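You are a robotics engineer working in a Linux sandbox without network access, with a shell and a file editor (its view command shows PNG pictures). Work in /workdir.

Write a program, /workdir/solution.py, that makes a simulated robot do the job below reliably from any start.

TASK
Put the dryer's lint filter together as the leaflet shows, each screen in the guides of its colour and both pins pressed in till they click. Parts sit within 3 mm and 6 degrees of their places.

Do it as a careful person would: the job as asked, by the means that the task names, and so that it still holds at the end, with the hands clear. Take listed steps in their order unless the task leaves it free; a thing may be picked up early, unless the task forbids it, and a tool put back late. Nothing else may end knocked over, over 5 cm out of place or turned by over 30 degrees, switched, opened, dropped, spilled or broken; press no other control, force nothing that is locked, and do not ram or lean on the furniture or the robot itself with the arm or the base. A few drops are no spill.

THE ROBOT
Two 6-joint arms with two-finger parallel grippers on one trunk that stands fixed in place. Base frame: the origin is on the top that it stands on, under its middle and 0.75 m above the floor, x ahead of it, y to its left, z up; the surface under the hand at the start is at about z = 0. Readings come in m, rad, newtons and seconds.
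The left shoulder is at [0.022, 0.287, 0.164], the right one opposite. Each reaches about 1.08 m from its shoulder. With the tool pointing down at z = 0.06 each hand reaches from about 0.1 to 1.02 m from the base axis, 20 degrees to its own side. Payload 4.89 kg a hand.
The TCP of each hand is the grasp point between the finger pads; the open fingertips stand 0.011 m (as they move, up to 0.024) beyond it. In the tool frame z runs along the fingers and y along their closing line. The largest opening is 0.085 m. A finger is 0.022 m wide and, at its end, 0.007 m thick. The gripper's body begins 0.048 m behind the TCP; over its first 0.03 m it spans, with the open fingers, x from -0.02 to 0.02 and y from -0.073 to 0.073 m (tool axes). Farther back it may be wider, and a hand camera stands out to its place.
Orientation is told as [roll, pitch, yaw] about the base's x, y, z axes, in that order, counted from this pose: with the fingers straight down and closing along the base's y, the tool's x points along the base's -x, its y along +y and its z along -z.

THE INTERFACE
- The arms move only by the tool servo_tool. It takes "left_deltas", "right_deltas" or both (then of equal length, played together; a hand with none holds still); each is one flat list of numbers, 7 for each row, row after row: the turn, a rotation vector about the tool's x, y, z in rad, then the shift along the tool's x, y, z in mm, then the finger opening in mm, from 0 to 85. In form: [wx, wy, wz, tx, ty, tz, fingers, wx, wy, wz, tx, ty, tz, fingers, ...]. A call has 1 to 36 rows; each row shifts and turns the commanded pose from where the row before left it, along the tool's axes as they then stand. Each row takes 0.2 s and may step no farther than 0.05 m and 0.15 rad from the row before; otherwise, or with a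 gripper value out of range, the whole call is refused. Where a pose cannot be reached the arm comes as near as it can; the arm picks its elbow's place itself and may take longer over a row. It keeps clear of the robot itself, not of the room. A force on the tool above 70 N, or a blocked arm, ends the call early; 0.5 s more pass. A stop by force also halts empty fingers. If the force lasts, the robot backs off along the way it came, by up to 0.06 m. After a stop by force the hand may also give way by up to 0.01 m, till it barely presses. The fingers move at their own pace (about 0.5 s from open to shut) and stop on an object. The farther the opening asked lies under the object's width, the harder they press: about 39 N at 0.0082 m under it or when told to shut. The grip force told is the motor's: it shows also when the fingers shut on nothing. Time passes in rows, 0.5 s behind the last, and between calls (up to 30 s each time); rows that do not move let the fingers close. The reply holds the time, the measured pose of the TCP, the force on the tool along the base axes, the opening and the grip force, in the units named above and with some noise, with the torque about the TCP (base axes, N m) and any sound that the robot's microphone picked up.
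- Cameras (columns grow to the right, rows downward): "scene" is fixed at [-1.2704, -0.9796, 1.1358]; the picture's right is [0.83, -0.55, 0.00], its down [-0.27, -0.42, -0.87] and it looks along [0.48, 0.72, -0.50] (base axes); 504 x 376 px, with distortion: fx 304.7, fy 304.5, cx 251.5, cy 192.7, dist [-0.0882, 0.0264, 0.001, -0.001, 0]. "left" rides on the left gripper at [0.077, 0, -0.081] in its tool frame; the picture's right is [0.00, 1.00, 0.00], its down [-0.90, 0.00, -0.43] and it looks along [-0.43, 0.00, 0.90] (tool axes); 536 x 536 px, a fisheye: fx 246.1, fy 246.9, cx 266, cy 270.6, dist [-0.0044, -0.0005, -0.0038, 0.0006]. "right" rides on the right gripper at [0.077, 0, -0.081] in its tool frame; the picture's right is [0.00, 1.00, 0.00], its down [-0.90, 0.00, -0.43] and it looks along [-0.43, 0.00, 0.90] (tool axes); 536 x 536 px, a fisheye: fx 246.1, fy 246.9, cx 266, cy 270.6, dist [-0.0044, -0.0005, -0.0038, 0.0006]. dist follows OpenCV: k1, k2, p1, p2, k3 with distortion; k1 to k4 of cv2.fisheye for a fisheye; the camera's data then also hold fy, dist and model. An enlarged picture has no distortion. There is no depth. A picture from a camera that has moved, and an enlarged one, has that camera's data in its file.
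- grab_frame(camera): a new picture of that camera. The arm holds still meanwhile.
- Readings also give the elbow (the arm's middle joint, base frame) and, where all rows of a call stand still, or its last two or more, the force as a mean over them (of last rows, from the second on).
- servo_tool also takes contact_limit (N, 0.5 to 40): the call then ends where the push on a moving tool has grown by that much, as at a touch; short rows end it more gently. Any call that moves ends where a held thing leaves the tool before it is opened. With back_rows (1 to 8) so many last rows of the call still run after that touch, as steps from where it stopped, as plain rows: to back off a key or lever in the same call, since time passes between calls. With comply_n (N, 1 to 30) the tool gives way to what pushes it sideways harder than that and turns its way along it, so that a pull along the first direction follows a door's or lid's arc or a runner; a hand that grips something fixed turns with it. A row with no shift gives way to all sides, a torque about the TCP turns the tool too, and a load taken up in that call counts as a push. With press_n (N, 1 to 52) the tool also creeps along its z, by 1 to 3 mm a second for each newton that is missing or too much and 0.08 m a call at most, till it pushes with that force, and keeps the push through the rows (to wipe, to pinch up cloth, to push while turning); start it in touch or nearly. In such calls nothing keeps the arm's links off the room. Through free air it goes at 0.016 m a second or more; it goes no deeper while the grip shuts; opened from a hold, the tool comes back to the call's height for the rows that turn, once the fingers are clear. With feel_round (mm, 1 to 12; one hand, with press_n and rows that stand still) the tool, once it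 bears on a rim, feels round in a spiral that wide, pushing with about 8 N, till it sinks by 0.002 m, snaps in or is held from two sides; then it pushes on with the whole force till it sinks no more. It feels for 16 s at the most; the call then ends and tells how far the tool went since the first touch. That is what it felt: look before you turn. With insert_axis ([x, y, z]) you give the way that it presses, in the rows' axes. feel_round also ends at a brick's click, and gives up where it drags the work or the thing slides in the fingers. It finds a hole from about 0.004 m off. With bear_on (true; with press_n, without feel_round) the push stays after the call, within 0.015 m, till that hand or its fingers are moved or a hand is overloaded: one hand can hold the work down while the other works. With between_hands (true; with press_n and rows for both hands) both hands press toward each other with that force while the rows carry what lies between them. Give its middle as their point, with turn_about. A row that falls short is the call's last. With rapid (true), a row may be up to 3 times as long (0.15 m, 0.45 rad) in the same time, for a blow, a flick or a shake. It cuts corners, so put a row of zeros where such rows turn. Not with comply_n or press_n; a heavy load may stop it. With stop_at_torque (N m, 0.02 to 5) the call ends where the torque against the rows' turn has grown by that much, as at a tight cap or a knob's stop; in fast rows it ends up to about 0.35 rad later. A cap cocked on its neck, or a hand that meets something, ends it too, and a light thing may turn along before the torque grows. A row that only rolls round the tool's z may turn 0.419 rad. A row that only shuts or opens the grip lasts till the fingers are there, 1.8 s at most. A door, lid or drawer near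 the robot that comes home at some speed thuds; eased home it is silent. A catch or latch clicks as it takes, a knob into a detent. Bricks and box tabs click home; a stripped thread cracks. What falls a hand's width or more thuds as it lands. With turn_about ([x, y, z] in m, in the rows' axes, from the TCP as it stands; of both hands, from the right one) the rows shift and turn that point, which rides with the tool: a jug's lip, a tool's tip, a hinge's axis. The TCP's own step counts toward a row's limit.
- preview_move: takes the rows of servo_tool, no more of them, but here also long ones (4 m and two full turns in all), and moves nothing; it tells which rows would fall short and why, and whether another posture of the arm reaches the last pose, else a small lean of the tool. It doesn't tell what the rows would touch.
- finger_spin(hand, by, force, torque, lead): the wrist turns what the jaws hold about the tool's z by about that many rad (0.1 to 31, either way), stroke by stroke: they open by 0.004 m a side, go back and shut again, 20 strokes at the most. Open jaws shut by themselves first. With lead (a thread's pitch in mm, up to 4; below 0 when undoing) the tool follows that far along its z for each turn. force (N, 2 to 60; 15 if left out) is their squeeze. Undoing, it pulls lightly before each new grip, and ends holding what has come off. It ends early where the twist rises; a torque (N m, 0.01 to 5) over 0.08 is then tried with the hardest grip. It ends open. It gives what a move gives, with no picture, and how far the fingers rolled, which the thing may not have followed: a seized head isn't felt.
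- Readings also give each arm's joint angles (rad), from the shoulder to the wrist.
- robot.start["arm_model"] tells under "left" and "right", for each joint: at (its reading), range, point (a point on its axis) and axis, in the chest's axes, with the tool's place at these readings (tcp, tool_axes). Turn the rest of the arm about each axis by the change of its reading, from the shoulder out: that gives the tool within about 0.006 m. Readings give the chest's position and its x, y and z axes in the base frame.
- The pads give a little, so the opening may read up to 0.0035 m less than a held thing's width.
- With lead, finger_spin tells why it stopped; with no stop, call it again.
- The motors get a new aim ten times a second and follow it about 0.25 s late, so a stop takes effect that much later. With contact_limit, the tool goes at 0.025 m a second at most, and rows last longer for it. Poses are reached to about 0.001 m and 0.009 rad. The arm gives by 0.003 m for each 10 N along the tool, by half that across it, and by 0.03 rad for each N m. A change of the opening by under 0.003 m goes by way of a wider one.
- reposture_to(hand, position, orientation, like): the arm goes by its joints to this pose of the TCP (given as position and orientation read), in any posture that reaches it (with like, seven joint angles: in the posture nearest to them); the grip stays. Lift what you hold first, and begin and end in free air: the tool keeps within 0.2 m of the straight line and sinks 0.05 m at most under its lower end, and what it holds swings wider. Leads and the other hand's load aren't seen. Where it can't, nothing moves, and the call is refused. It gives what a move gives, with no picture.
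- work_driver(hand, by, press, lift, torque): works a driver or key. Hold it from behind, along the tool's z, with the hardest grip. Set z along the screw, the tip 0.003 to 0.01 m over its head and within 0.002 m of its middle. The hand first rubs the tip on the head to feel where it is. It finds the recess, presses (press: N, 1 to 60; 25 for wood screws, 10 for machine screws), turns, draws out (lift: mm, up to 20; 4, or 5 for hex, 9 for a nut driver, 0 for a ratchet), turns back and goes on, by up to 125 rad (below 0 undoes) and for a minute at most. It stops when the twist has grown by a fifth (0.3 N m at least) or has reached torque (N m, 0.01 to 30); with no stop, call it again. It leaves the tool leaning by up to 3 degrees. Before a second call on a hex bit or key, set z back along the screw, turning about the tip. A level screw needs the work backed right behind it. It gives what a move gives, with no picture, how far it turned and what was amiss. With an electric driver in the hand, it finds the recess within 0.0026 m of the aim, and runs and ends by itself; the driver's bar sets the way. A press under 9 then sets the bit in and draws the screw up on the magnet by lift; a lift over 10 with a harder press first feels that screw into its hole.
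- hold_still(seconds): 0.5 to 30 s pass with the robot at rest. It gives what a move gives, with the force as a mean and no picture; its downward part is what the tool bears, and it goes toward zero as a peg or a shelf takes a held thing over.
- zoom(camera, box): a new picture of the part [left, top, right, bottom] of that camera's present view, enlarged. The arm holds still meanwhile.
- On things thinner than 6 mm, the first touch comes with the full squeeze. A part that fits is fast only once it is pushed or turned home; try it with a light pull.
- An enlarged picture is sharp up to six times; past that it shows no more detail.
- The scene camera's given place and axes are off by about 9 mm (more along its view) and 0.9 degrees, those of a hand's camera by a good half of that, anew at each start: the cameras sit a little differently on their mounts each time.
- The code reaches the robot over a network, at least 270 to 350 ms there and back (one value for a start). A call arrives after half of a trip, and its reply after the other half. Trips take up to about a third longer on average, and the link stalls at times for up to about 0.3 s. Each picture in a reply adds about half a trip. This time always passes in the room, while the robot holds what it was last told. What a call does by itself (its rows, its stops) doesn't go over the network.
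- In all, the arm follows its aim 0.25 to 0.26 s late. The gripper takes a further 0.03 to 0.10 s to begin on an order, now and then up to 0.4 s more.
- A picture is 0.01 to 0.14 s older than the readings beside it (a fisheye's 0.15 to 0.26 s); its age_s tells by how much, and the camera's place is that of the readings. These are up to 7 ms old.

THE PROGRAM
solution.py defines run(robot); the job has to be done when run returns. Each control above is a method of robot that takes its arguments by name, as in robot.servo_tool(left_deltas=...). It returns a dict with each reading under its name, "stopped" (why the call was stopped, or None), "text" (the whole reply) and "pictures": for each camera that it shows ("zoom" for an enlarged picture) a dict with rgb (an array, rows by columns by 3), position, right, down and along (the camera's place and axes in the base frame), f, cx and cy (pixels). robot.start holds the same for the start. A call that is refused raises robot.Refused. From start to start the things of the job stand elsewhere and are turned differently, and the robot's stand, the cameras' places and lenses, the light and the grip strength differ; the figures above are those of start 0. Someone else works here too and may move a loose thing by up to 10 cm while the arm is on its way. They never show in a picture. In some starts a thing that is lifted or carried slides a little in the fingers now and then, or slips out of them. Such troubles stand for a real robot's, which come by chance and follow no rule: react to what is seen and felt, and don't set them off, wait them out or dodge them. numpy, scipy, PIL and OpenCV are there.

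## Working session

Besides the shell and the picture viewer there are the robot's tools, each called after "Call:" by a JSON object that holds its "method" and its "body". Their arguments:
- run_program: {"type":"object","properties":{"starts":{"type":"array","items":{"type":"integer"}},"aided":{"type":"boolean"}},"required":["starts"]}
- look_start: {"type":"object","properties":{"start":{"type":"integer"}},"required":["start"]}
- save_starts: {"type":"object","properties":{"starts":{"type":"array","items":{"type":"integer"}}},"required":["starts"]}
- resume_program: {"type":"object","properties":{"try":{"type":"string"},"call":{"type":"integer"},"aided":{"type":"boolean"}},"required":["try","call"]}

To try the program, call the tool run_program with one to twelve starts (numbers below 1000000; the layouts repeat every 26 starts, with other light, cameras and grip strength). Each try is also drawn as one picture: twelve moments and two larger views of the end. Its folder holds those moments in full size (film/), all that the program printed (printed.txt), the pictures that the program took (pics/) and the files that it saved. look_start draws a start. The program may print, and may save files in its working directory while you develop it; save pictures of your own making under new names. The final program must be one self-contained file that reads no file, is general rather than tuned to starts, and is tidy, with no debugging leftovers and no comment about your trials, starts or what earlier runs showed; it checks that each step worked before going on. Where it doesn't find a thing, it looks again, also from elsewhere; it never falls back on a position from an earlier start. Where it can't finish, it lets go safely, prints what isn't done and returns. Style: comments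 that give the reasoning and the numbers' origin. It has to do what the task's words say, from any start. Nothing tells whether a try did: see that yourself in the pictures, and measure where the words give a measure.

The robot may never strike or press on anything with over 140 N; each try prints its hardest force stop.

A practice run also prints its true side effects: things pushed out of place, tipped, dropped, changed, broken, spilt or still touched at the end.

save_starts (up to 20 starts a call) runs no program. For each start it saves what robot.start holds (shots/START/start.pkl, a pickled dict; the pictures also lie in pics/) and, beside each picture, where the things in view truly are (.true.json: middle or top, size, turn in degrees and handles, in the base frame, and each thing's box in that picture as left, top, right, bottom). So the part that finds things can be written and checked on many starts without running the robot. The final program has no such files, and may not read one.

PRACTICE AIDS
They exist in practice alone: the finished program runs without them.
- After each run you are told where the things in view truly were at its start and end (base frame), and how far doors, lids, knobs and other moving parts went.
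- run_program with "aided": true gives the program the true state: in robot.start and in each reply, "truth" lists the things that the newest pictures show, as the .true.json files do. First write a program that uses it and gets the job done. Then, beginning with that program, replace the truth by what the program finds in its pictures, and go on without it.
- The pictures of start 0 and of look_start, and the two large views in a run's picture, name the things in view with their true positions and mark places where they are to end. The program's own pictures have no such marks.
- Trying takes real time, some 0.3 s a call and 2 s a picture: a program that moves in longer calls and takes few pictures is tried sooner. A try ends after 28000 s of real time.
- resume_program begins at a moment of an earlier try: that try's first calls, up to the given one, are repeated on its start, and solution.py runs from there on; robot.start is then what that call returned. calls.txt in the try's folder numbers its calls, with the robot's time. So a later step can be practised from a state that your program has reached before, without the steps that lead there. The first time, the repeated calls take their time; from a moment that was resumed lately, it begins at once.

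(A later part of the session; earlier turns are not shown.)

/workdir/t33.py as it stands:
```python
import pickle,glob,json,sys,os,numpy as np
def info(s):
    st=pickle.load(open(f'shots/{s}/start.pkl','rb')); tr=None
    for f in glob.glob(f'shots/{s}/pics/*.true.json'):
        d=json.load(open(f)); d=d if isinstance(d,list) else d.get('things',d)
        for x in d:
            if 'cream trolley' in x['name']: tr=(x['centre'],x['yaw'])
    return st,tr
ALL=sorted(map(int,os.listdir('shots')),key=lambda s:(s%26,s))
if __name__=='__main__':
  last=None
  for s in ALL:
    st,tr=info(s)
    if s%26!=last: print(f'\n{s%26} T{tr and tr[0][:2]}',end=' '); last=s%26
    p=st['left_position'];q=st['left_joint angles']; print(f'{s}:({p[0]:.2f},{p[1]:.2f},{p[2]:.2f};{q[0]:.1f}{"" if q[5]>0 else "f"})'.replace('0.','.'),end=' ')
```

```bash
cd /workdir && cat t35.py; python3 t35.py | head -130; cat lay.txt | cut -c1-200
```

```text
from t33 import *
import collections
S={s:info(s)[0] for s in ALL}
for f in glob.glob('/workdir/runs/*/path.pkl'):
    try: st=pickle.load(open(f,'rb'))[1]
    except Exception: continue
    if st['time_s']==0: S.setdefault(int(f.split('start')[1].split('/')[0].split('_')[0]),st)
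if __name__=='__main__':
  G=collections.defaultdict(list)
  for s,st in S.items():
    k=s%26; ly=st['left_position'][1]; G['19' if k==19 else '24' if k==24 else 'out' if ly>.6 else 'in'].append([ly-st['right_position'][1],*st['right_position'],st['right_joint angles'][0],st['right_joint angles'][5],st['right_orientation'][2]])
  np.set_printoptions(precision=2,suppress=True)
  for k,v in G.items(): print(k,len(v),np.min(v,0),np.max(v,0))
in 75 [ 0.23  0.39 -0.27  0.25  0.03  1.57 -0.  ] [0.46 0.67 0.02 0.36 0.65 1.57 0.  ]
out 19 [ 0.76  0.52 -0.21  0.26  0.14  1.57 -0.  ] [ 0.97  0.64 -0.06  0.36  0.41  1.57  0.  ]
19 16 [ 0.33  0.39 -0.11  0.26  0.29  1.57  0.  ] [0.56 0.63 0.   0.36 0.64 1.57 0.  ]
24 15 [ 0.77  0.65 -0.28  0.27  0.01  1.57  0.  ] [ 0.77  0.65 -0.28  0.27  0.01  1.57  0.  ]
== 0 L [0.3309, 0.2037, 0.3345] [0.0, -0.002, 0.0] R [0.5468, -0.1249, 0.2904] [0.002, 0.0, 0.0] [0.0001, -0.0, 0.164] [-1.2704 -0.9796  1.1358]
   cream trolley [0.488, 0.525, 0.382] [0.235, 0.376, 0.684] -90.0  [0.04, 0.724] 
   filter cover [0.391, -0.254, 0.032] [0.236, 0.098, 0.047] -90.0  [0.008, 0.055] 
   filter foam block [0.142, 0.272, 0.03] [0.024, 0.078, 0.06] 26.0  [0.0, 0.06] 
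   filter foam block [0.383, 0.085, 0.03] [0.024, 0.078, 0.06] -99.0  [0.0, 0.06] 
   filter housing [0.186, 0.017, 0.026] [0.236, 0.108, 0.052] -55.0  [0.0, 0.052] 
   green mesh screen [0.365, 0.308, 0.039] [0.004, 0.078, 0.062] -90.0  [0.008, 0.07] 
   lint filter fittings board [0.325, -0.254, 0.01] [0.246, 0.25, 0.02] -90.0  [0.0, 0.02] 
   lint filter leaflet [0.56, 0.018, 0.133] [0.42, 0.193, 0.265] -90.0  [0.0, 0.265] 
   lint filter parts board [0.31, 0.253, 0.017] [0.17, 0.22, 0.034] -90.0  [0.0, 0.034] 
   locking pin [0.358, 0.152, 0.02] [0.021, 0.021, 0.04] 55.0  [0.0, 0.04] 
   locking pin [0.38, 0.035, 0.02] [0.021, 0.021, 0.04] -115.0  [0.0, 0.04] 
   orange mesh screen [0.365, 0.198, 0.039] [0.004, 0.078, 0.062] -90.0  [0.008, 0.07] 
   purple mesh screen [0.365, 0.253, 0.039] [0.004, 0.078, 0.062] -90.0  [0.008, 0.07] 
   seal frame [0.261, -0.254, 0.023] [0.185, 0.105, 0.006] -90.0  [0.02, 0.026] 
   trolley castor [0.307, 0.433, 0.028] None None  None {'moves': 'turns', 'axis': [0.0, 0.0, 1.0], 'pivot': [0.311, 0.433, 0.0], 'now': 0.0, 'shut_open': [0.0, 360.0]}
   trolley wheel [0.302, 0.433, 0.015] None None  None {'moves': 'turns', 'axis': [0.0, -1.0, 0.0], 'pivot': [0.302, 0.433, 0.015], 'now': 0.0, 'shut_open': [0.0, 360.0]}
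== 1 L [0.2701, 0.279, 0.3509] [0.0, 0.0, 0.0] R [0.4744, -0.0156, 0.2819] [0.0, 0.0, 0.0] [-0.0001, 0.0001, 0.1639] [-0.4204 -0.4952  1.4126]
   cream trolley [0.488, 0.525, 0.382] [0.235, 0.376, 0.684] -90.0  [0.04, 0.724] 
   filter cover [0.38, -0.246, 0.032] [0.236, 0.098, 0.047] -91.0  [0.008, 0.055] 
   filter foam block [0.077, 0.161, 0.03] [0.024, 0.078, 0.06] 37.0  [0.0, 0.06] 
   filter foam block [0.182, 0.058, 0.03] [0.024, 0.078, 0.06] -162.0  [0.0, 0.06] 
   filter housing [0.319, 0.026, 0.026] [0.236, 0.108, 0.052] -112.0  [0.0, 0.052] 
   green mesh screen [0.388, 0.312, 0.039] [0.004, 0.078, 0.062] -90.0  [0.008, 0.07] 
   lint filter fittings board [0.314, -0.245, 0.01] [0.246, 0.25, 0.02] -91.0  [0.0, 0.02] 
   lint filter leaflet [0.56, 0.018, 0.133] [0.42, 0.193, 0.265] -90.0  [0.0, 0.265] 
   lint filter parts board [0.332, 0.258, 0.017] [0.17, 0.22, 0.034] -90.0  [0.0, 0.034] 
   locking pin [0.181, 0.312, 0.02] [0.021, 0.021, 0.04] -141.0  [0.0, 0.04] 
   locking pin [0.277, 0.189, 0.028] [0.021, 0.021, 0.04] 37.0  [0.008, 0.048] 
   orange mesh screen [0.387, 0.202, 0.039] [0.004, 0.078, 0.062] -90.0  [0.008, 0.07] 
   purple mesh screen [0.387, 0.257, 0.039] [0.004, 0.078, 0.062] -90.0  [0.008, 0.07] 
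   seal frame [0.25, -0.245, 0.023] [0.185, 0.105, 0.006] -91.0  [0.02, 0.026] 
   trolley castor [0.307, 0.433, 0.028] None None  None {'moves': 'turns', 'axis': [0.0, 0.0, 1.0], 'pivot': [0.311, 0.433, 0.0], 'now': 0.0, 'shut_open': [0.0, 360.0]}
   trolley wheel [0.302, 0.433, 0.015] None None  None {'moves': 'turns', 'axis': [0.0, -1.0, 0.0], 'pivot': [0.302, 0.433, 0.015], 'now': 0.0, 'shut_open': [0.0, 360.0]}
== 2 L [0.3448, 0.179, 0.3562] [0.0, 0.0, 0.0] R [0.5487, -0.118, 0.3117] [0.0, 0.0, 0.0] [-0.0, 0.0001, 0.1639] [-1.3692 -0.2446  1.3149]
   cream trolley [0.488, 0.525, 0.382] [0.235, 0.376, 0.684] -90.0  [0.04, 0.724] 
   filter cover [0.376, -0.269, 0.032] [0.236, 0.098, 0.047] -95.0  [0.008, 0.055] 
   filter foam block [0.089, 0.278, 0.03] [0.024, 0.078, 0.06] -84.0  [0.0, 0.06] 
   filter foam block [0.226, 0.121, 0.03] [0.024, 0.078, 0.06] 40.0  [0.0, 0.06] 
   filter housing [0.227, -0.019, 0.026] [0.236, 0.108, 0.052] 167.0  [0.0, 0.052] 
   green mesh screen [0.365, 0.308, 0.039] [0.004, 0.078, 0.062] -90.0  [0.008, 0.07] 
   lint filter fittings board [0.31, -0.264, 0.01] [0.246, 0.25, 0.02] -95.0  [0.0, 0.02] 
   lint filter leaflet [0.561, 0.007, 0.133] [0.42, 0.193, 0.265] -90.0  [0.0, 0.265] 
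   lint filter parts board [0.31, 0.253, 0.017] [0.17, 0.22, 0.034] -90.0  [0.0, 0.034] 
   locking pin [0.16, 0.215, 0.02] [0.021, 0.021, 0.04] -16.0  [0.0, 0.04] 
   locking pin [0.351, 0.126, 0.02] [0.021, 0.021, 0.04] 26.0  [0.0, 0.04] 
   orange mesh screen [0.365, 0.198, 0.039] [0.004, 0.078, 0.062] -90.0  [0.008, 0.07] 
   purple mesh screen [0.365, 0.253, 0.039] [0.004, 0.078, 0.062] -90.0  [0.008, 0.07] 
   seal frame [0.247, -0.259, 0.023] [0.185, 0.105, 0.006] -95.0  [0.02, 0.026] 
   trolley castor [0.307, 0.433, 0.028] None None  None {'moves': 'turns', 'axis': [0.0, 0.0, 1.0], 'pivot': [0.311, 0.433, 0.0], 'now': 0.0, 'shut_open': [0.0, 360.0]}
   trolley wheel [0.302, 0.433, 0.015] None None  None {'moves': 'turns', 'axis': [0.0, -1.0, 0.0], 'pivot': [0.302, 0.433, 0.015], 'now': 0.0, 'shut_open': [0.0, 360.0]}
== 3 L [0.4735, 0.7078, 0.2719] [0.0, 0.0, 0.0] R [0.5463, -0.1287, 0.357] [0.0, 0.0, 0.0] [-0.0001, -0.0001, 0.164] [-1.1478 -0.9621  1.2985]
   cream trolley [0.488, 0.475, 0.382] [0.235, 0.376, 0.684] -90.0  [0.04, 0.724] 
   filter cover [0.375, -0.288, 0.032] [0.236, 0.098, 0.047] -87.0  [0.008, 0.055] 
   filter foam block [0.155, 0.288, 0.012] [0.024, 0.078, 0.06] 131.0 90 [0.0, 0.024] 
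   filter foam block [0.502, 0.253, 0.03] [0.024, 0.078, 0.06] 72.0  [0.0, 0.06] 
   filter housing [0.225, -0.029, 0.026] [0.236, 0.108, 0.052] -14.0  [0.0, 0.052] 
   green mesh screen [0.365, 0.258, 0.039] [0.004, 0.078, 0.062] -90.0  [0.008, 0.07] 
   iron plug [0.738, 0.84, 0.18] [0.036, 0.04, 0.043] -90.0 90 [0.16, 0.2] 
   lint filter leaflet [0.56, -0.032, 0.133] [0.42, 0.193, 0.265] -90.0  [0.0, 0.265] 
   lint roller [0.34, 0.67, 0.026] [0.217, 0.051, 0.051] -6.0  [0.0, 0.051] {'handles': [[0.284, 0.676, 0.026]]}
   locking pin [0.154, 0.119, 0.02] [0.021, 0.021, 0.04] 107.0  [0.0, 0.04] 
   locking pin [0.425, -0.009, 0.02] [0.021, 0.021, 0.04] 26.0  [0.0, 0.04] 
   orange mesh screen [0.365, 0.148, 0.039] [0.004, 0.078, 0.062] -90.0  [0.008, 0.07] 
   purple mesh screen [0.365, 0.203, 0.039] [0.004, 0.078, 0.062] -90.0  [0.008, 0.07] 
   seal frame [0.245, -0.295, 0.023] [0.185, 0.105, 0.006] -87.0  [0.02, 0.026] 
   small spray bottle [0.58, 0.74, 0.112] [0.099, 0.052, 0.225] -70.0  [0.0, 0.225] 
   small spray bottle trigger [0.57, 0.769, 0.18] None None  None {'handles': [[0.567, 0.775, 0.175]], 'moves': 'turns', 'axis': [-0.94, -0.34, 0.0], 'pivot': [0.571, 0.765, 0.203], 'now': -0.0, 'shut
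== 4 L [0.3224, 0.2169, 0.3595] [0.0, 0.0, 0.0] R [0.6122, -0.1685, 0.3149] [0.0, 0.0, 0.0] [0.0001, -0.0001, 0.1641] [-0.7084 -0.8028  1.0753]
   cream trolley [0.488, 0.525, 0.382] [0.235, 0.376, 0.684] -90.0  [0.04, 0.724] 
   filter cover [0.379, -0.251, 0.032] [0.236, 0.098, 0.047] -89.0  [0.008, 0.055] 
   filter foam block [0.05, 0.15, 0.03] [0.024, 0.078, 0.06] 156.0  [0.0, 0.06] 
   filter foam block [0.319, 0.148, 0.03] [0.024, 0.078, 0.06] 82.0  [0.0, 0.06] 
   filter housing [0.272, -0.004, 0.026] [0.236, 0.108, 0.052] -7.0  [0.0, 0.052] 
   green mesh screen [0.365, 0.308, 0.039] [0.004, 0.078, 0.062] -90.0  [0.008, 0.07] 
   lint filter fittings board [0.313, -0.252, 0.01] [0.246, 0.25, 0.02] -89.0  [0.0, 0.02] 
   lint filter leaflet [0.56, 0.018, 0.133] [0.42, 0.193, 0.265] -90.0  [0.0, 0.265] 
   lint filter parts board [0.31, 0.253, 0.017] [0.17, 0.22, 0.034] -90.0  [0.0, 0.034] 
   locking pin [0.21, 0.153, 0.02] [0.021, 0.021, 0.04] -156.0  [0.0, 0.04] 
   locking pin [0.398, 0.121, 0.02] [0.021, 0.021, 0.04] -172.0  [0.0, 0.04] 
   orange mesh screen [0.365, 0.198, 0.039] [0.004, 0.078, 0.062] -90.0  [0.008, 0.07] 
   purple mesh screen [0.365, 0.253, 0.039] [0.004, 0.078, 0.062] -90.0  [0.008, 0.07] 
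   seal frame [0.249, -0.253, 0.023] [0.185, 0.105, 0.006] -89.0  [0.02, 0.026] 
   trolley castor [0.307, 0.433, 0.028] None None  None {'moves': 'turns', 'axis': [0.0, 0.0, 1.0], 'pivot': [0.311, 0.433, 0.0], 'now': 0.0, 'shut_open': [0.0, 360.0]}
   trolley wheel [0.302, 0.433, 0.015] None None  None {'moves': 'turns', 'axis': [0.0, -1.0, 0.0], 'pivot': [0.302, 0.433, 0.015], 'now': 0.0, 'shut_open': [0.0, 360.0]}
== 5 L [0.2858, 0.263, 0.3587] [0.0, 0.0, 0.0] R [0.5587, -0.0523, 0.3272] [0.0, 0.0, 0.0] [0.0002, 0.0001, 0.164] [-1.4767 -0.5121  1.539 ]
   cream trolley [0.488, 0.525, 0.382] [0.235, 0.376, 0.684] -90.0  [0.04, 0.724] 
   filter cover [0.381, -0.272, 0.032] [0.236, 0.098, 0.047] -89.0  [0.008, 0.055] 
   filter foam block [0.025, 0.188, 0.03] [0.024, 0.078, 0.06] -2.0  [0.0, 0.06] 
   filter foam block [0.265, 0.321, 0.038] [0.024, 0.078, 0.06] -91.0  [0.008, 0.068] 
   filter housing [0.22, 0.013, 0.026] [0.236, 0.108, 0.052] 49.0  [0.0, 0.052] 
   green mesh screen [0.38, 0.309, 0.039] [0.004, 0.078, 0.062] -91.0  [0.008, 0.07] 
   lint filter leaflet [0.563, 0.011, 0.133] [0.42, 0.193, 0.265] -88.0  [0.0, 0.265] 
   lint filter parts board [0.324, 0.255, 0.017] [0.17, 0.22, 0.034] -91.0  [0.0, 0.034] 
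   locking pin [0.223, 0.273, 0.03] [0.021, 0.021, 0.04] -39.0 4 [0.009, 0.05] 
   locking pin [0.362, 0.344, 0.02] [0.021, 0.021, 0.04] -159.0  [0.0, 0.04] 
   orange mesh screen [0.378, 0.199, 0.039] [0.004, 0.078, 0.062] -91.0  [0.008, 0.07] 
   purple mesh screen [0.379, 0.254, 0.039] [0.004, 0.078, 0.062] -91.0  [0.008, 0.07] 
   seal frame [0.251, -0.273, 0.023] [0.185, 0.105, 0.006] -89.0  [0.02, 0.026] 
   trolley castor [0.307, 0.433, 0.028] None None  None {'moves': 'turns', 'axis': [0.0, 0.0, 1.0], 'pivot': [0.311, 0.433, 0.0], 'now': 0.0, 'shut_open': [0.0, 360.0]}
   trolley wheel [0.302, 0.433, 0.015] None None  None {'moves': 'turns', 'axis': [0.0, -1.0, 0.0], 'pivot': [0.302, 0.433, 0.015], 'now': 0.0, 'shut_open': [0.0, 360.0]}
== 6 L [0.3, 0.247, 0.27] [0.0, 0.0, 0.0] R [0.5607, -0.0217, 0.338] [0.0, 0.0, 0.0] [0.0001, -0.0002, 0.164] [-0.0555 -0.9656  0.7614]
   cream trolley [0.488, 0.525, 0.382] [0.235, 0.376, 0.684] -90.0  [0.04, 0.724] 
   filter cover [0.391, -0.254, 0.032] [0.236, 0.098, 0.047] -90.0  [0.008, 0.055] 
   filter foam block [0.161, 0.175, 0.016] [0.024, 0.078, 0.06] 34.0 98 [0.0, 0.032] 
   filter foam block [0.284, 0.335, 0.038] [0.024, 0.078, 0.06] -20.0  [0.008, 0.068] 
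   filter housing [0.29, 0.018, 0.026] [0.236, 0.108, 0.052] -90.0  [0.0, 0.052] 
   green mesh screen [0.365, 0.308, 0.039] [0.004, 0.078, 0.062] -90.0  [0.008, 0.07] 
   lint filter leaflet [0.56, 0.018, 0.133] [0.42, 0.193, 0.265] -90.0  [0.0, 0.265] 
   lint filter parts board [0.31, 0.253, 0.017] [0.17, 0.22, 0.034] -90.0  [0.0, 0.034] 
   locking pin [0.205, -0.071, 0.02] [0.021, 0.021, 0.04] 72.0  [0.0, 0.04] 
   locking pin [0.326, 0.17, 0.028] [0.021, 0.021, 0.04] -77.0  [0.008, 0.048] 
   orange mesh screen [0.365, 0.198, 0.039] [0.004, 0.078, 0.062] -90.0  [0.008, 0.07] 
   purple mesh screen [0.365, 0.253, 0.039] [0.004, 0.078, 0.062] -90.0  [0.008, 0.07] 
   seal frame [0.261, -0.254, 0.023] [0.185, 0.105, 0.006] -90.0  [0.02, 0.026] 
   toy panda [0.69, 0.285, 0.05] [0.042, 0.036, 0.064] -90.0  [0.018, 0.082] 
   trolley castor [0.307, 0.433, 0.028] None None  None {'moves': 'turns', 'axis': [0.0, 0.0, 1.0], 'pivot': [0.311, 0.433, 0.0], 'now': 0.0, 'shut_open': [0.0, 360.0]}
   trolley wheel [0.302, 0.433, 0.015] None None  None {'moves': 'turns', 'axis': [0.0, -1.0, 0.0], 'pivot': [0.302, 0.433, 0.015], 'now': 0.0, 'shut_open': [0.0, 360.0]}
== 7 L [0.296, 0.2514, 0.3246] [0.0, 0.0, 0.0] R [0.5511, -0.1053, 0.265] [0.002, 0.0, 0.0] [-0.0001, 0.0001, 0.1639] [-0.2664 -0.4318  1.5406]
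   cream trolley [0.488, 0.475, 0.382] [0.235, 0.376, 0.684] -90.0  [0.04, 0.724] 
   filter cover [0.391, -0.304, 0.032] [0.236, 0.098, 0.047] -90.0  [0.008, 0.055] 
   filter foam block [0.169, 0.292, 0.034] [0.024, 0.078, 0.06] 57.0 7 [0.0, 0.069] 
   filter foam block [0.202, 0.194, 0.038] [0.024, 0.078, 0.06] 38.0  [0.008, 0.068] 
   filter housing [0.22, -0.055, 0.026] [0.236, 0.108, 0.052] 161.0  [0.0, 0.052] 
   green mesh screen [0.365, 0.258, 0.039] [0.004, 0.078, 0.062] -90.0  [0.008, 0.07] 
   lint filter fittings board [0.325, -0.304, 0.01] [0.246, 0.25, 0.02] -90.0  [0.0, 0.02] 
   lint filter leaflet [0.56, -0.032, 0.133] [0.42, 0.193, 0.265] -90.0  [0.0, 0.265] 
   lint filter parts board [0.31, 0.203, 0.017] [0.17, 0.22, 0.034] -90.0  [0.0, 0.034] 
   locking pin [0.185, 0.105, 0.02] [0.021, 0.021, 0.04] 154.0  [0.0, 0.04] 
   locking pin [0.446, 0.239, 0.02] [0.021, 0.021, 0.04] -82.0  [0.0, 0.04] 
   orange mesh screen [0.365, 0.148, 0.039] [0.004, 0.078, 0.062] -90.0  [0.008, 0.07] 
   purple mesh screen [0.365, 0.203, 0.039] [0.004, 0.078, 0.062] -90.0  [0.008, 0.07] 
   seal frame [0.261, -0.304, 0.023] [0.185, 0.105, 0.006] -90.0  [0.02, 0.026] 
   trolley castor [0.307, 0.383, 0.028] None None  None {'moves': 'turns', 'axis': [0.0, 0.0, 1.0], 'pivot': [0.311, 0.383, 0.0], 'now': 0.0, 'shut_open': [0.0, 360.0]}
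   trolley wheel [0.302, 0.383, 0.015] None None  None {'moves': 'turns', 'axis': [0.0, -1.0, 0.0], 'pivot': [0.302, 0.383, 0.015], 'now': 0.0, 'shut_open': [0.0, 360.0]}
== 8 L [0.3499, 0.1683, 0.2863] [0.0, 0.0, 0.0] R [0.4632, -0.1046, 0.3618] [0.0, 0.0, 0.0] [-0.0001, 0.0, 0.1641] [-1.081  -0.3126  1.426 ]
   cream trolley [0.488, 0.525, 0.382] [0.235, 0.376, 0.684] -90.0  [0.04, 0.724] 
   filter cover [0.388, -0.268, 0.032] [0.236, 0.098, 0.047] -89.0  [0.008, 0.055] 
   filter foam block [0.206, 0.226, 0.038] [0.024, 0.078, 0.06] -83.0  [0.008, 0.068] 
   filter foam block [0.388, 0.132, 0.03] [0.024, 0.078, 0.06] 111.0  [0.0, 0.06] 
   filter housing [0.183, 0.017, 0.026] [0.236, 0.108, 0.052] 115.0  [0.0, 0.052] 
   green mesh screen [0.368, 0.326, 0.039] [0.004, 0.078, 0.062] -94.0  [0.008, 0.07] 
   lint filter fittings board [0.322, -0.27, 0.01] [0.246, 0.25, 0.02] -89.0  [0.0, 0.02] 
< truncated lines 161-305 >
... 'shut_open': [0.0, 360.0]}
== 17 L [0.3015, 0.245, 0.3602] [0.0, 0.0, 0.0] R [0.5567, -0.0692, 0.3484] [0.0, 0.0, 0.0] [0.0001, -0.0, 0.1641] [-0.4076 -0.466   1.4797]
   cream trolley [0.488, 0.525, 0.382] [0.235, 0.376, 0.684] -90.0  [0.04, 0.724] 
   filter cover [0.378, -0.258, 0.032] [0.236, 0.098, 0.047] -92.0  [0.008, 0.055] 
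   filter foam block [0.145, 0.191, 0.012] [0.024, 0.078, 0.06] 154.0 90 [0.0, 0.024] 
   filter foam block [0.468, 0.303, 0.03] [0.024, 0.078, 0.06] 35.0  [0.0, 0.06] 
   filter housing [0.289, 0.033, 0.026] [0.236, 0.108, 0.052] -91.0  [0.0, 0.052] 
   green mesh screen [0.365, 0.308, 0.039] [0.004, 0.078, 0.062] -90.0  [0.008, 0.07] 
   lint filter leaflet [0.561, 0.016, 0.133] [0.42, 0.193, 0.265] -88.0  [0.0, 0.265] 
   lint filter parts board [0.31, 0.253, 0.017] [0.17, 0.22, 0.034] -90.0  [0.0, 0.034] 
   locking pin [0.152, 0.042, 0.02] [0.021, 0.021, 0.04] -48.0  [0.0, 0.04] 
   locking pin [0.298, 0.259, 0.028] [0.021, 0.021, 0.04] 72.0  [0.008, 0.048] 
   orange mesh screen [0.365, 0.198, 0.039] [0.004, 0.078, 0.062] -90.0  [0.008, 0.07] 
   purple mesh screen [0.365, 0.253, 0.039] [0.004, 0.078, 0.062] -90.0  [0.008, 0.07] 
   seal frame [0.248, -0.254, 0.023] [0.185, 0.105, 0.006] -92.0  [0.02, 0.026] 
   trolley castor [0.307, 0.433, 0.028] None None  None {'moves': 'turns', 'axis': [0.0, 0.0, 1.0], 'pivot': [0.311, 0.433, 0.0], 'now': 0.0, 'shut_open': [0.0, 360.0]}
   trolley wheel [0.302, 0.433, 0.015] None None  None {'moves': 'turns', 'axis': [0.0, -1.0, 0.0], 'pivot': [0.302, 0.433, 0.015], 'now': 0.0, 'shut_open': [0.0, 360.0]}
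== 18 L [0.3498, 0.1691, 0.2994] [0.0, 0.0, 0.0] R [0.5222, -0.2053, 0.3574] [0.0, 0.0, 0.0] [-0.0, 0.0002, 0.164] [-0.4705 -0.5049  1.421 ]
   cream trolley [0.488, 0.525, 0.382] [0.235, 0.376, 0.684] -90.0  [0.04, 0.724] 
   filter cover [0.378, -0.245, 0.032] [0.236, 0.098, 0.047] -88.0  [0.008, 0.055] 
   filter foam block [0.12, 0.135, 0.03] [0.024, 0.078, 0.06] -29.0  [0.0, 0.06] 
   filter foam block [0.187, -0.042, 0.03] [0.024, 0.078, 0.06] 165.0  [0.0, 0.06] 
   filter housing [0.29, 0.018, 0.026] [0.236, 0.108, 0.052] -90.0  [0.0, 0.052] 
   green mesh screen [0.365, 0.308, 0.039] [0.004, 0.078, 0.062] -90.0  [0.008, 0.07] 
   lint filter fittings board [0.312, -0.247, 0.01] [0.246, 0.25, 0.02] -88.0  [0.0, 0.02] 
   lint filter leaflet [0.56, 0.018, 0.133] [0.42, 0.193, 0.265] -90.0  [0.0, 0.265] 
   lint filter parts board [0.31, 0.253, 0.017] [0.17, 0.22, 0.034] -90.0  [0.0, 0.034] 
   locking pin [0.364, 0.161, 0.02] [0.021, 0.021, 0.04] 180.0  [0.0, 0.04] 
   locking pin [0.425, 0.093, 0.02] [0.021, 0.021, 0.04] 83.0  [0.0, 0.04] 
   orange mesh screen [0.365, 0.198, 0.039] [0.004, 0.078, 0.062] -90.0  [0.008, 0.07] 
   purple mesh screen [0.365, 0.253, 0.039] [0.004, 0.078, 0.062] -90.0  [0.008, 0.07] 
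   seal frame [0.248, -0.249, 0.023] [0.185, 0.105, 0.006] -88.0  [0.02, 0.026] 
   trolley castor [0.307, 0.433, 0.028] None None  None {'moves': 'turns', 'axis': [0.0, 0.0, 1.0], 'pivot': [0.311, 0.433, 0.0], 'now': 0.0, 'shut_open': [0.0, 360.0]}
   trolley wheel [0.302, 0.433, 0.015] None None  None {'moves': 'turns', 'axis': [0.0, -1.0, 0.0], 'pivot': [0.302, 0.433, 0.015], 'now': 0.0, 'shut_open': [0.0, 360.0]}
== 19 L [0.3487, 0.322, 0.361] [0.0, 0.0, 0.0] R [0.4695, -0.0705, 0.2712] [0.0, 0.0, 0.0] [0.0, -0.0, 0.1639] [-0.2514 -0.4023  1.4994]
   cream trolley [0.361, 0.646, 0.382] [0.235, 0.376, 0.684] -95.0  [0.04, 0.724] 
   filter cover [0.324, -0.25, 0.032] [0.236, 0.098, 0.047] -90.0  [0.008, 0.055] 
   filter foam block [0.131, 0.123, 0.03] [0.024, 0.078, 0.06] 9.0  [0.0, 0.06] 
   filter foam block [0.208, 0.311, 0.038] [0.024, 0.078, 0.06] -88.0  [0.008, 0.068] 
   filter housing [0.242, -0.019, 0.026] [0.236, 0.108, 0.052] -166.0  [0.0, 0.052] 
   green mesh screen [0.323, 0.307, 0.039] [0.004, 0.078, 0.062] -88.0  [0.008, 0.07] 
   lint filter fittings board [0.258, -0.251, 0.01] [0.246, 0.25, 0.02] -90.0  [0.0, 0.02] 
   lint filter leaflet [0.51, 0.015, 0.133] [0.42, 0.193, 0.265] -89.0  [0.0, 0.265] 
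   lint filter parts board [0.27, 0.25, 0.017] [0.17, 0.22, 0.034] -88.0  [0.0, 0.034] 
   locking pin [0.084, 0.087, 0.02] [0.021, 0.021, 0.04] 4.0  [0.0, 0.04] 
   locking pin [0.103, 0.211, 0.02] [0.021, 0.021, 0.04] 154.0  [0.0, 0.04] 
   orange mesh screen [0.327, 0.197, 0.039] [0.004, 0.078, 0.062] -88.0  [0.008, 0.07] 
   purple mesh screen [0.325, 0.252, 0.039] [0.004, 0.078, 0.062] -88.0  [0.008, 0.07] 
   seal frame [0.194, -0.251, 0.023] [0.185, 0.105, 0.006] -90.0  [0.02, 0.026] 
   toy panda [0.635, 0.272, 0.05] [0.042, 0.036, 0.064] -119.0  [0.018, 0.082] 
   yellow toy chick [0.616, 0.341, 0.025] [0.04, 0.042, 0.049] -84.0  [0.0, 0.049] 
== 20 L [0.3429, 0.1833, 0.3247] [0.0, -0.001, 0.0] R [0.5417, -0.1455, 0.2729] [0.0, 0.0, 0.0] [0.0002, -0.0, 0.164] [-0.0732 -0.9965  0.6713]
   cream trolley [0.488, 0.525, 0.382] [0.235, 0.376, 0.684] -90.0  [0.04, 0.724] 
   filter cover [0.391, -0.254, 0.032] [0.236, 0.098, 0.047] -90.0  [0.008, 0.055] 
   filter foam block [0.25, 0.317, 0.038] [0.024, 0.078, 0.06] -90.0  [0.008, 0.068] 
   filter foam block [0.472, 0.287, 0.03] [0.024, 0.078, 0.06] 85.0  [0.0, 0.06] 
   filter housing [0.312, -0.044, 0.026] [0.236, 0.108, 0.052] -1.0  [0.0, 0.052] 
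   green mesh screen [0.365, 0.308, 0.039] [0.004, 0.078, 0.062] -90.0  [0.008, 0.07] 
   lint filter fittings board [0.325, -0.254, 0.01] [0.246, 0.25, 0.02] -90.0  [0.0, 0.02] 
   lint filter leaflet [0.56, 0.018, 0.133] [0.42, 0.193, 0.265] -90.0  [0.0, 0.265] 
   lint filter parts board [0.31, 0.253, 0.017] [0.17, 0.22, 0.034] -90.0  [0.0, 0.034] 
   locking pin [0.228, 0.109, 0.02] [0.021, 0.021, 0.04] 136.0  [0.0, 0.04] 
   locking pin [0.384, 0.039, 0.02] [0.021, 0.021, 0.04] -90.0  [0.0, 0.04] 
   orange mesh screen [0.365, 0.198, 0.039] [0.004, 0.078, 0.062] -90.0  [0.008, 0.07] 
   purple mesh screen [0.365, 0.253, 0.039] [0.004, 0.078, 0.062] -90.0  [0.008, 0.07] 
   seal frame [0.261, -0.254, 0.023] [0.185, 0.105, 0.006] -90.0  [0.02, 0.026] 
   trolley castor [0.307, 0.433, 0.028] None None  None {'moves': 'turns', 'axis': [0.0, 0.0, 1.0], 'pivot': [0.311, 0.433, 0.0], 'now': 0.0, 'shut_open': [0.0, 360.0]}
   trolley wheel [0.302, 0.433, 0.015] None None  None {'moves': 'turns', 'axis': [0.0, -1.0, 0.0], 'pivot': [0.302, 0.433, 0.015], 'now': 0.0, 'shut_open': [0.0, 360.0]}
== 21 L [0.3354, 0.1957, 0.2946] [0.0, -0.002, 0.0] R [0.5421, -0.1437, 0.3451] [0.0, 0.0, 0.0] [0.0001, 0.0001, 0.1639] [-0.3808 -0.6171  1.346 ]
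   cream trolley [0.488, 0.525, 0.382] [0.235, 0.376, 0.684] -90.0  [0.04, 0.724] 
   filter cover [0.383, -0.267, 0.032] [0.236, 0.098, 0.047] -89.0  [0.008, 0.055] 
   filter foam block [0.119, 0.16, 0.03] [0.024, 0.078, 0.06] -58.0  [0.0, 0.06] 
   filter foam block [0.169, 0.329, 0.012] [0.024, 0.078, 0.06] 1.0 90 [0.0, 0.024] 
   filter housing [0.32, 0.026, 0.026] [0.236, 0.108, 0.052] -149.0  [0.0, 0.052] 
   green mesh screen [0.376, 0.3, 0.039] [0.004, 0.078, 0.062] -93.0  [0.008, 0.07] 
   lint filter fittings board [0.317, -0.268, 0.01] [0.246, 0.25, 0.02] -89.0  [0.0, 0.02] 
   lint filter leaflet [0.56, 0.018, 0.133] [0.42, 0.193, 0.265] -90.0  [0.0, 0.265] 
   lint filter parts board [0.318, 0.248, 0.017] [0.17, 0.22, 0.034] -93.0  [0.0, 0.034] 
   locking pin [0.135, 0.233, 0.02] [0.021, 0.021, 0.04] -158.0  [0.0, 0.04] 
   locking pin [0.149, 0.014, 0.02] [0.021, 0.021, 0.04] -9.0  [0.0, 0.04] 
   orange mesh screen [0.37, 0.19, 0.039] [0.004, 0.078, 0.062] -93.0  [0.008, 0.07] 
   purple mesh screen [0.373, 0.245, 0.039] [0.004, 0.078, 0.062] -93.0  [0.008, 0.07] 
   seal frame [0.253, -0.269, 0.023] [0.185, 0.105, 0.006] -89.0  [0.02, 0.026] 
   trolley castor [0.307, 0.433, 0.028] None None  None {'moves': 'turns', 'axis': [0.0, 0.0, 1.0], 'pivot': [0.311, 0.433, 0.0], 'now': 0.0, 'shut_open': [0.0, 360.0]}
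   trolley wheel [0.302, 0.433, 0.015] None None  None {'moves': 'turns', 'axis': [0.0, -1.0, 0.0], 'pivot': [0.302, 0.433, 0.015], 'now': 0.0, 'shut_open': [0.0, 360.0]}
== 22 L [0.4736, 0.7076, 0.2722] [0.002, 0.0, 0.0] R [0.6314, -0.1558, 0.2639] [0.0, 0.0, 0.0] [0.0002, -0.0001, 0.1639] [-1.2367 -0.9113  1.3532]
   cream trolley [0.488, 0.475, 0.382] [0.235, 0.376, 0.684] -90.0  [0.04, 0.724] 
   filter cover [0.385, -0.31, 0.032] [0.236, 0.098, 0.047] -88.0  [0.008, 0.055] 
   filter foam block [0.158, 0.289, 0.012] [0.024, 0.078, 0.06] 157.0 90 [0.0, 0.024] 
   filter foam block [0.259, 0.102, 0.036] [0.024, 0.078, 0.06] 139.0 11 [0.0, 0.073] 
   filter housing [0.281, -0.065, 0.026] [0.236, 0.108, 0.052] -10.0  [0.0, 0.052] 
   green mesh screen [0.373, 0.252, 0.039] [0.004, 0.078, 0.062] -92.0  [0.008, 0.07] 
   iron plug [0.738, 0.84, 0.18] [0.036, 0.04, 0.043] -90.0 90 [0.16, 0.2] 
   lint filter leaflet [0.56, -0.032, 0.133] [0.42, 0.193, 0.265] -90.0  [0.0, 0.265] 
   lint roller [0.34, 0.67, 0.026] [0.217, 0.051, 0.051] -6.0  [0.0, 0.051] {'handles': [[0.284, 0.676, 0.026]]}
   orange mesh screen [0.37, 0.142, 0.039] [0.004, 0.078, 0.062] -92.0  [0.008, 0.07] 
   pen pot [0.67, 0.66, 0.049] [0.08, 0.08, 0.098] -90.0  [0.0, 0.098] 
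   purple mesh screen [0.371, 0.197, 0.039] [0.004, 0.078, 0.062] -92.0  [0.008, 0.07] 
   seal frame [0.255, -0.314, 0.023] [0.185, 0.105, 0.006] -88.0  [0.02, 0.026] 
   small spray bottle [0.58, 0.74, 0.112] [0.099, 0.052, 0.225] -70.0  [0.0, 0.225] 
   small spray bottle trigger [0.57, 0.769, 0.18] None None  None {'handles': [[0.567, 0.775, 0.175]], 'moves': 'turns', 'axis': [-0.94, -0.34, 0.0], 'pivot': [0.571, 0.765, 0.203], 'now': -0.0, 'shut
   trolley castor [0.307, 0.567, 0.028] None None  None {'moves': 'turns', 'axis': [0.0, 0.0, 1.0], 'pivot': [0.311, 0.567, 0.0], 'now': 0.0, 'shut_open': [0.0, 360.0]}
== 23 L [0.313, 0.2302, 0.3143] [0.0, 0.0, 0.0] R [0.5554, -0.0786, 0.2979] [0.001, 0.0, -0.002] [-0.0, -0.0, 0.164] [-1.1965 -0.9742  1.2103]
   cream trolley [0.488, 0.525, 0.382] [0.235, 0.376, 0.684] -90.0  [0.04, 0.724] 
   filter cover [0.375, -0.257, 0.032] [0.236, 0.098, 0.047] -86.0  [0.008, 0.055] 
   filter foam block [0.131, 0.259, 0.03] [0.024, 0.078, 0.06] -134.0  [0.0, 0.06] 
   filter foam block [0.232, 0.152, 0.03] [0.024, 0.078, 0.06] -40.0  [0.0, 0.06] 
   filter housing [0.21, -0.035, 0.026] [0.236, 0.108, 0.052] 4.0  [0.0, 0.052] 
   green mesh screen [0.388, 0.326, 0.039] [0.004, 0.078, 0.062] -94.0  [0.008, 0.07] 
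   lint filter fittings board [0.31, -0.261, 0.01] [0.246, 0.25, 0.02] -86.0  [0.0, 0.02] 
   lint filter leaflet [0.56, 0.018, 0.133] [0.42, 0.193, 0.265] -90.0  [0.0, 0.265] 
   lint filter parts board [0.33, 0.275, 0.017] [0.17, 0.22, 0.034] -94.0  [0.0, 0.034] 
   locking pin [0.168, 0.08, 0.02] [0.021, 0.021, 0.04] -105.0  [0.0, 0.04] 
   locking pin [0.285, 0.238, 0.028] [0.021, 0.021, 0.04] -97.0  [0.008, 0.048] 
   orange mesh screen [0.381, 0.216, 0.039] [0.004, 0.078, 0.062] -94.0  [0.008, 0.07] 
   purple mesh screen [0.385, 0.271, 0.039] [0.004, 0.078, 0.062] -94.0  [0.008, 0.07] 
   seal frame [0.246, -0.265, 0.023] [0.185, 0.105, 0.006] -86.0  [0.02, 0.026] 
   trolley castor [0.307, 0.433, 0.028] None None  None {'moves': 'turns', 'axis': [0.0, 0.0, 1.0], 'pivot': [0.311, 0.433, 0.0], 'now': 0.0, 'shut_open': [0.0, 360.0]}
   trolley wheel [0.302, 0.433, 0.015] None None  None {'moves': 'turns', 'axis': [0.0, -1.0, 0.0], 'pivot': [0.302, 0.433, 0.015], 'now': 0.0, 'shut_open': [0.0, 360.0]}
== 24 L [0.6177, 0.4855, 0.2722] [0.0, 0.0, 0.0] R [0.6534, -0.282, 0.2718] [0.0, 0.0, 0.0] [0.0, -0.0001, 0.1641] [-0.9627 -1.2827  1.4767]
   filter cover [0.391, -0.654, 0.032] [0.236, 0.098, 0.047] -90.0  [0.008, 0.055] 
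   filter foam block [0.026, -0.256, 0.03] [0.024, 0.078, 0.06] -166.0  [0.0, 0.06] 
   filter foam block [0.09, -0.077, 0.03] [0.024, 0.078, 0.06] -49.0  [0.0, 0.06] 
   filter housing [0.278, -0.376, 0.026] [0.236, 0.108, 0.052] -49.0  [0.0, 0.052] 
   green mesh screen [0.365, -0.092, 0.039] [0.004, 0.078, 0.062] -90.0  [0.008, 0.07] 
   iron cord [0.696, 0.539, 0.036] None None  None {'corners': [[0.728, 0.492, 0.144], [0.625, 0.611, 0.055], [0.617, 0.591, 0.026], [0.719, 0.477, 0.037]], 'top_z': 0.15}
   iron heat dial [0.625, 0.735, 0.084] None None  None {'handles': [[0.625, 0.735, 0.085]], 'moves': 'turns', 'axis': [0.0, 0.0, -1.0], 'pivot': [0.625, 0.735, 0.079], 'now': 0.0, 'shut_open': [0.0, 
   iron plug [0.738, 0.49, 0.18] [0.036, 0.04, 0.043] -90.0 90 [0.16, 0.2] 
   lint filter leaflet [0.56, -0.382, 0.133] [0.42, 0.193, 0.265] -90.0  [0.0, 0.265] 
   locking pin [0.449, -0.061, 0.02] [0.021, 0.021, 0.04] 67.0  [0.0, 0.04] 
   orange mesh screen [0.365, -0.202, 0.039] [0.004, 0.078, 0.062] -90.0  [0.008, 0.07] 
   pen pot [0.67, 0.31, 0.049] [0.08, 0.08, 0.098] -90.0  [0.0, 0.098] 
   purple mesh screen [0.365, -0.147, 0.039] [0.004, 0.078, 0.062] -90.0  [0.008, 0.07] 
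   seal frame [0.261, -0.654, 0.023] [0.185, 0.105, 0.006] -90.0  [0.02, 0.026] 
   small spray bottle [0.58, 0.39, 0.112] [0.099, 0.052, 0.225] -70.0  [0.0, 0.225] 
   small spray bottle trigger [0.57, 0.419, 0.18] None None  None {'handles': [[0.567, 0.425, 0.175]], 'moves': 'turns', 'axis': [-0.94, -0.34, 0.0], 'pivot': [0.571, 0.415, 0.203], 'now': -0.0, 'shut
== 25 L [0.3413, 0.3301, 0.2634] [0.0, 0.0, 0.0] R [0.5538, -0.0896, 0.3586] [0.0, 0.0, 0.0] [-0.0, 0.0001, 0.164] [-1.3751 -0.3009  1.2456]
   cream trolley [0.488, 0.525, 0.382] [0.235, 0.376, 0.684] -90.0  [0.04, 0.724] 
   filter cover [0.386, -0.253, 0.032] [0.236, 0.098, 0.047] -89.0  [0.008, 0.055] 
   filter foam block [0.04, 0.247, 0.03] [0.024, 0.078, 0.06] 97.0  [0.0, 0.06] 
   filter foam block [0.257, 0.22, 0.038] [0.024, 0.078, 0.06] -98.0  [0.008, 0.068] 
   filter housing [0.274, 0.016, 0.026] [0.236, 0.108, 0.052] -98.0  [0.0, 0.052] 
   green mesh screen [0.387, 0.313, 0.039] [0.004, 0.078, 0.062] -98.0  [0.008, 0.07] 
   lint filter leaflet [0.56, 0.018, 0.133] [0.42, 0.193, 0.265] -90.0  [0.0, 0.265] 
   lint filter parts board [0.325, 0.267, 0.017] [0.17, 0.22, 0.034] -98.0  [0.0, 0.034] 
   locking pin [0.134, 0.156, 0.02] [0.021, 0.021, 0.04] -45.0  [0.0, 0.04] 
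   locking pin [0.147, 0.06, 0.02] [0.021, 0.021, 0.04] -99.0  [0.0, 0.04] 
   orange mesh screen [0.371, 0.205, 0.039] [0.004, 0.078, 0.062] -98.0  [0.008, 0.07] 
   purple mesh screen [0.379, 0.259, 0.039] [0.004, 0.078, 0.062] -98.0  [0.008, 0.07] 
   seal frame [0.256, -0.255, 0.023] [0.185, 0.105, 0.006] -89.0  [0.02, 0.026] 
   trolley castor [0.307, 0.433, 0.028] None None  None {'moves': 'turns', 'axis': [0.0, 0.0, 1.0], 'pivot': [0.311, 0.433, 0.0], 'now': 0.0, 'shut_open': [0.0, 360.0]}
   trolley castor [0.307, 0.617, 0.028] None None  None {'moves': 'turns', 'axis': [0.0, 0.0, 1.0], 'pivot': [0.311, 0.617, 0.0], 'now': 0.0, 'shut_open': [0.0, 360.0]}
   trolley wheel [0.302, 0.433, 0.015] None None  None {'moves': 'turns', 'axis': [0.0, -1.0, 0.0], 'pivot': [0.302, 0.433, 0.015], 'now': 0.0, 'shut_open': [0.0, 360.0]}
```

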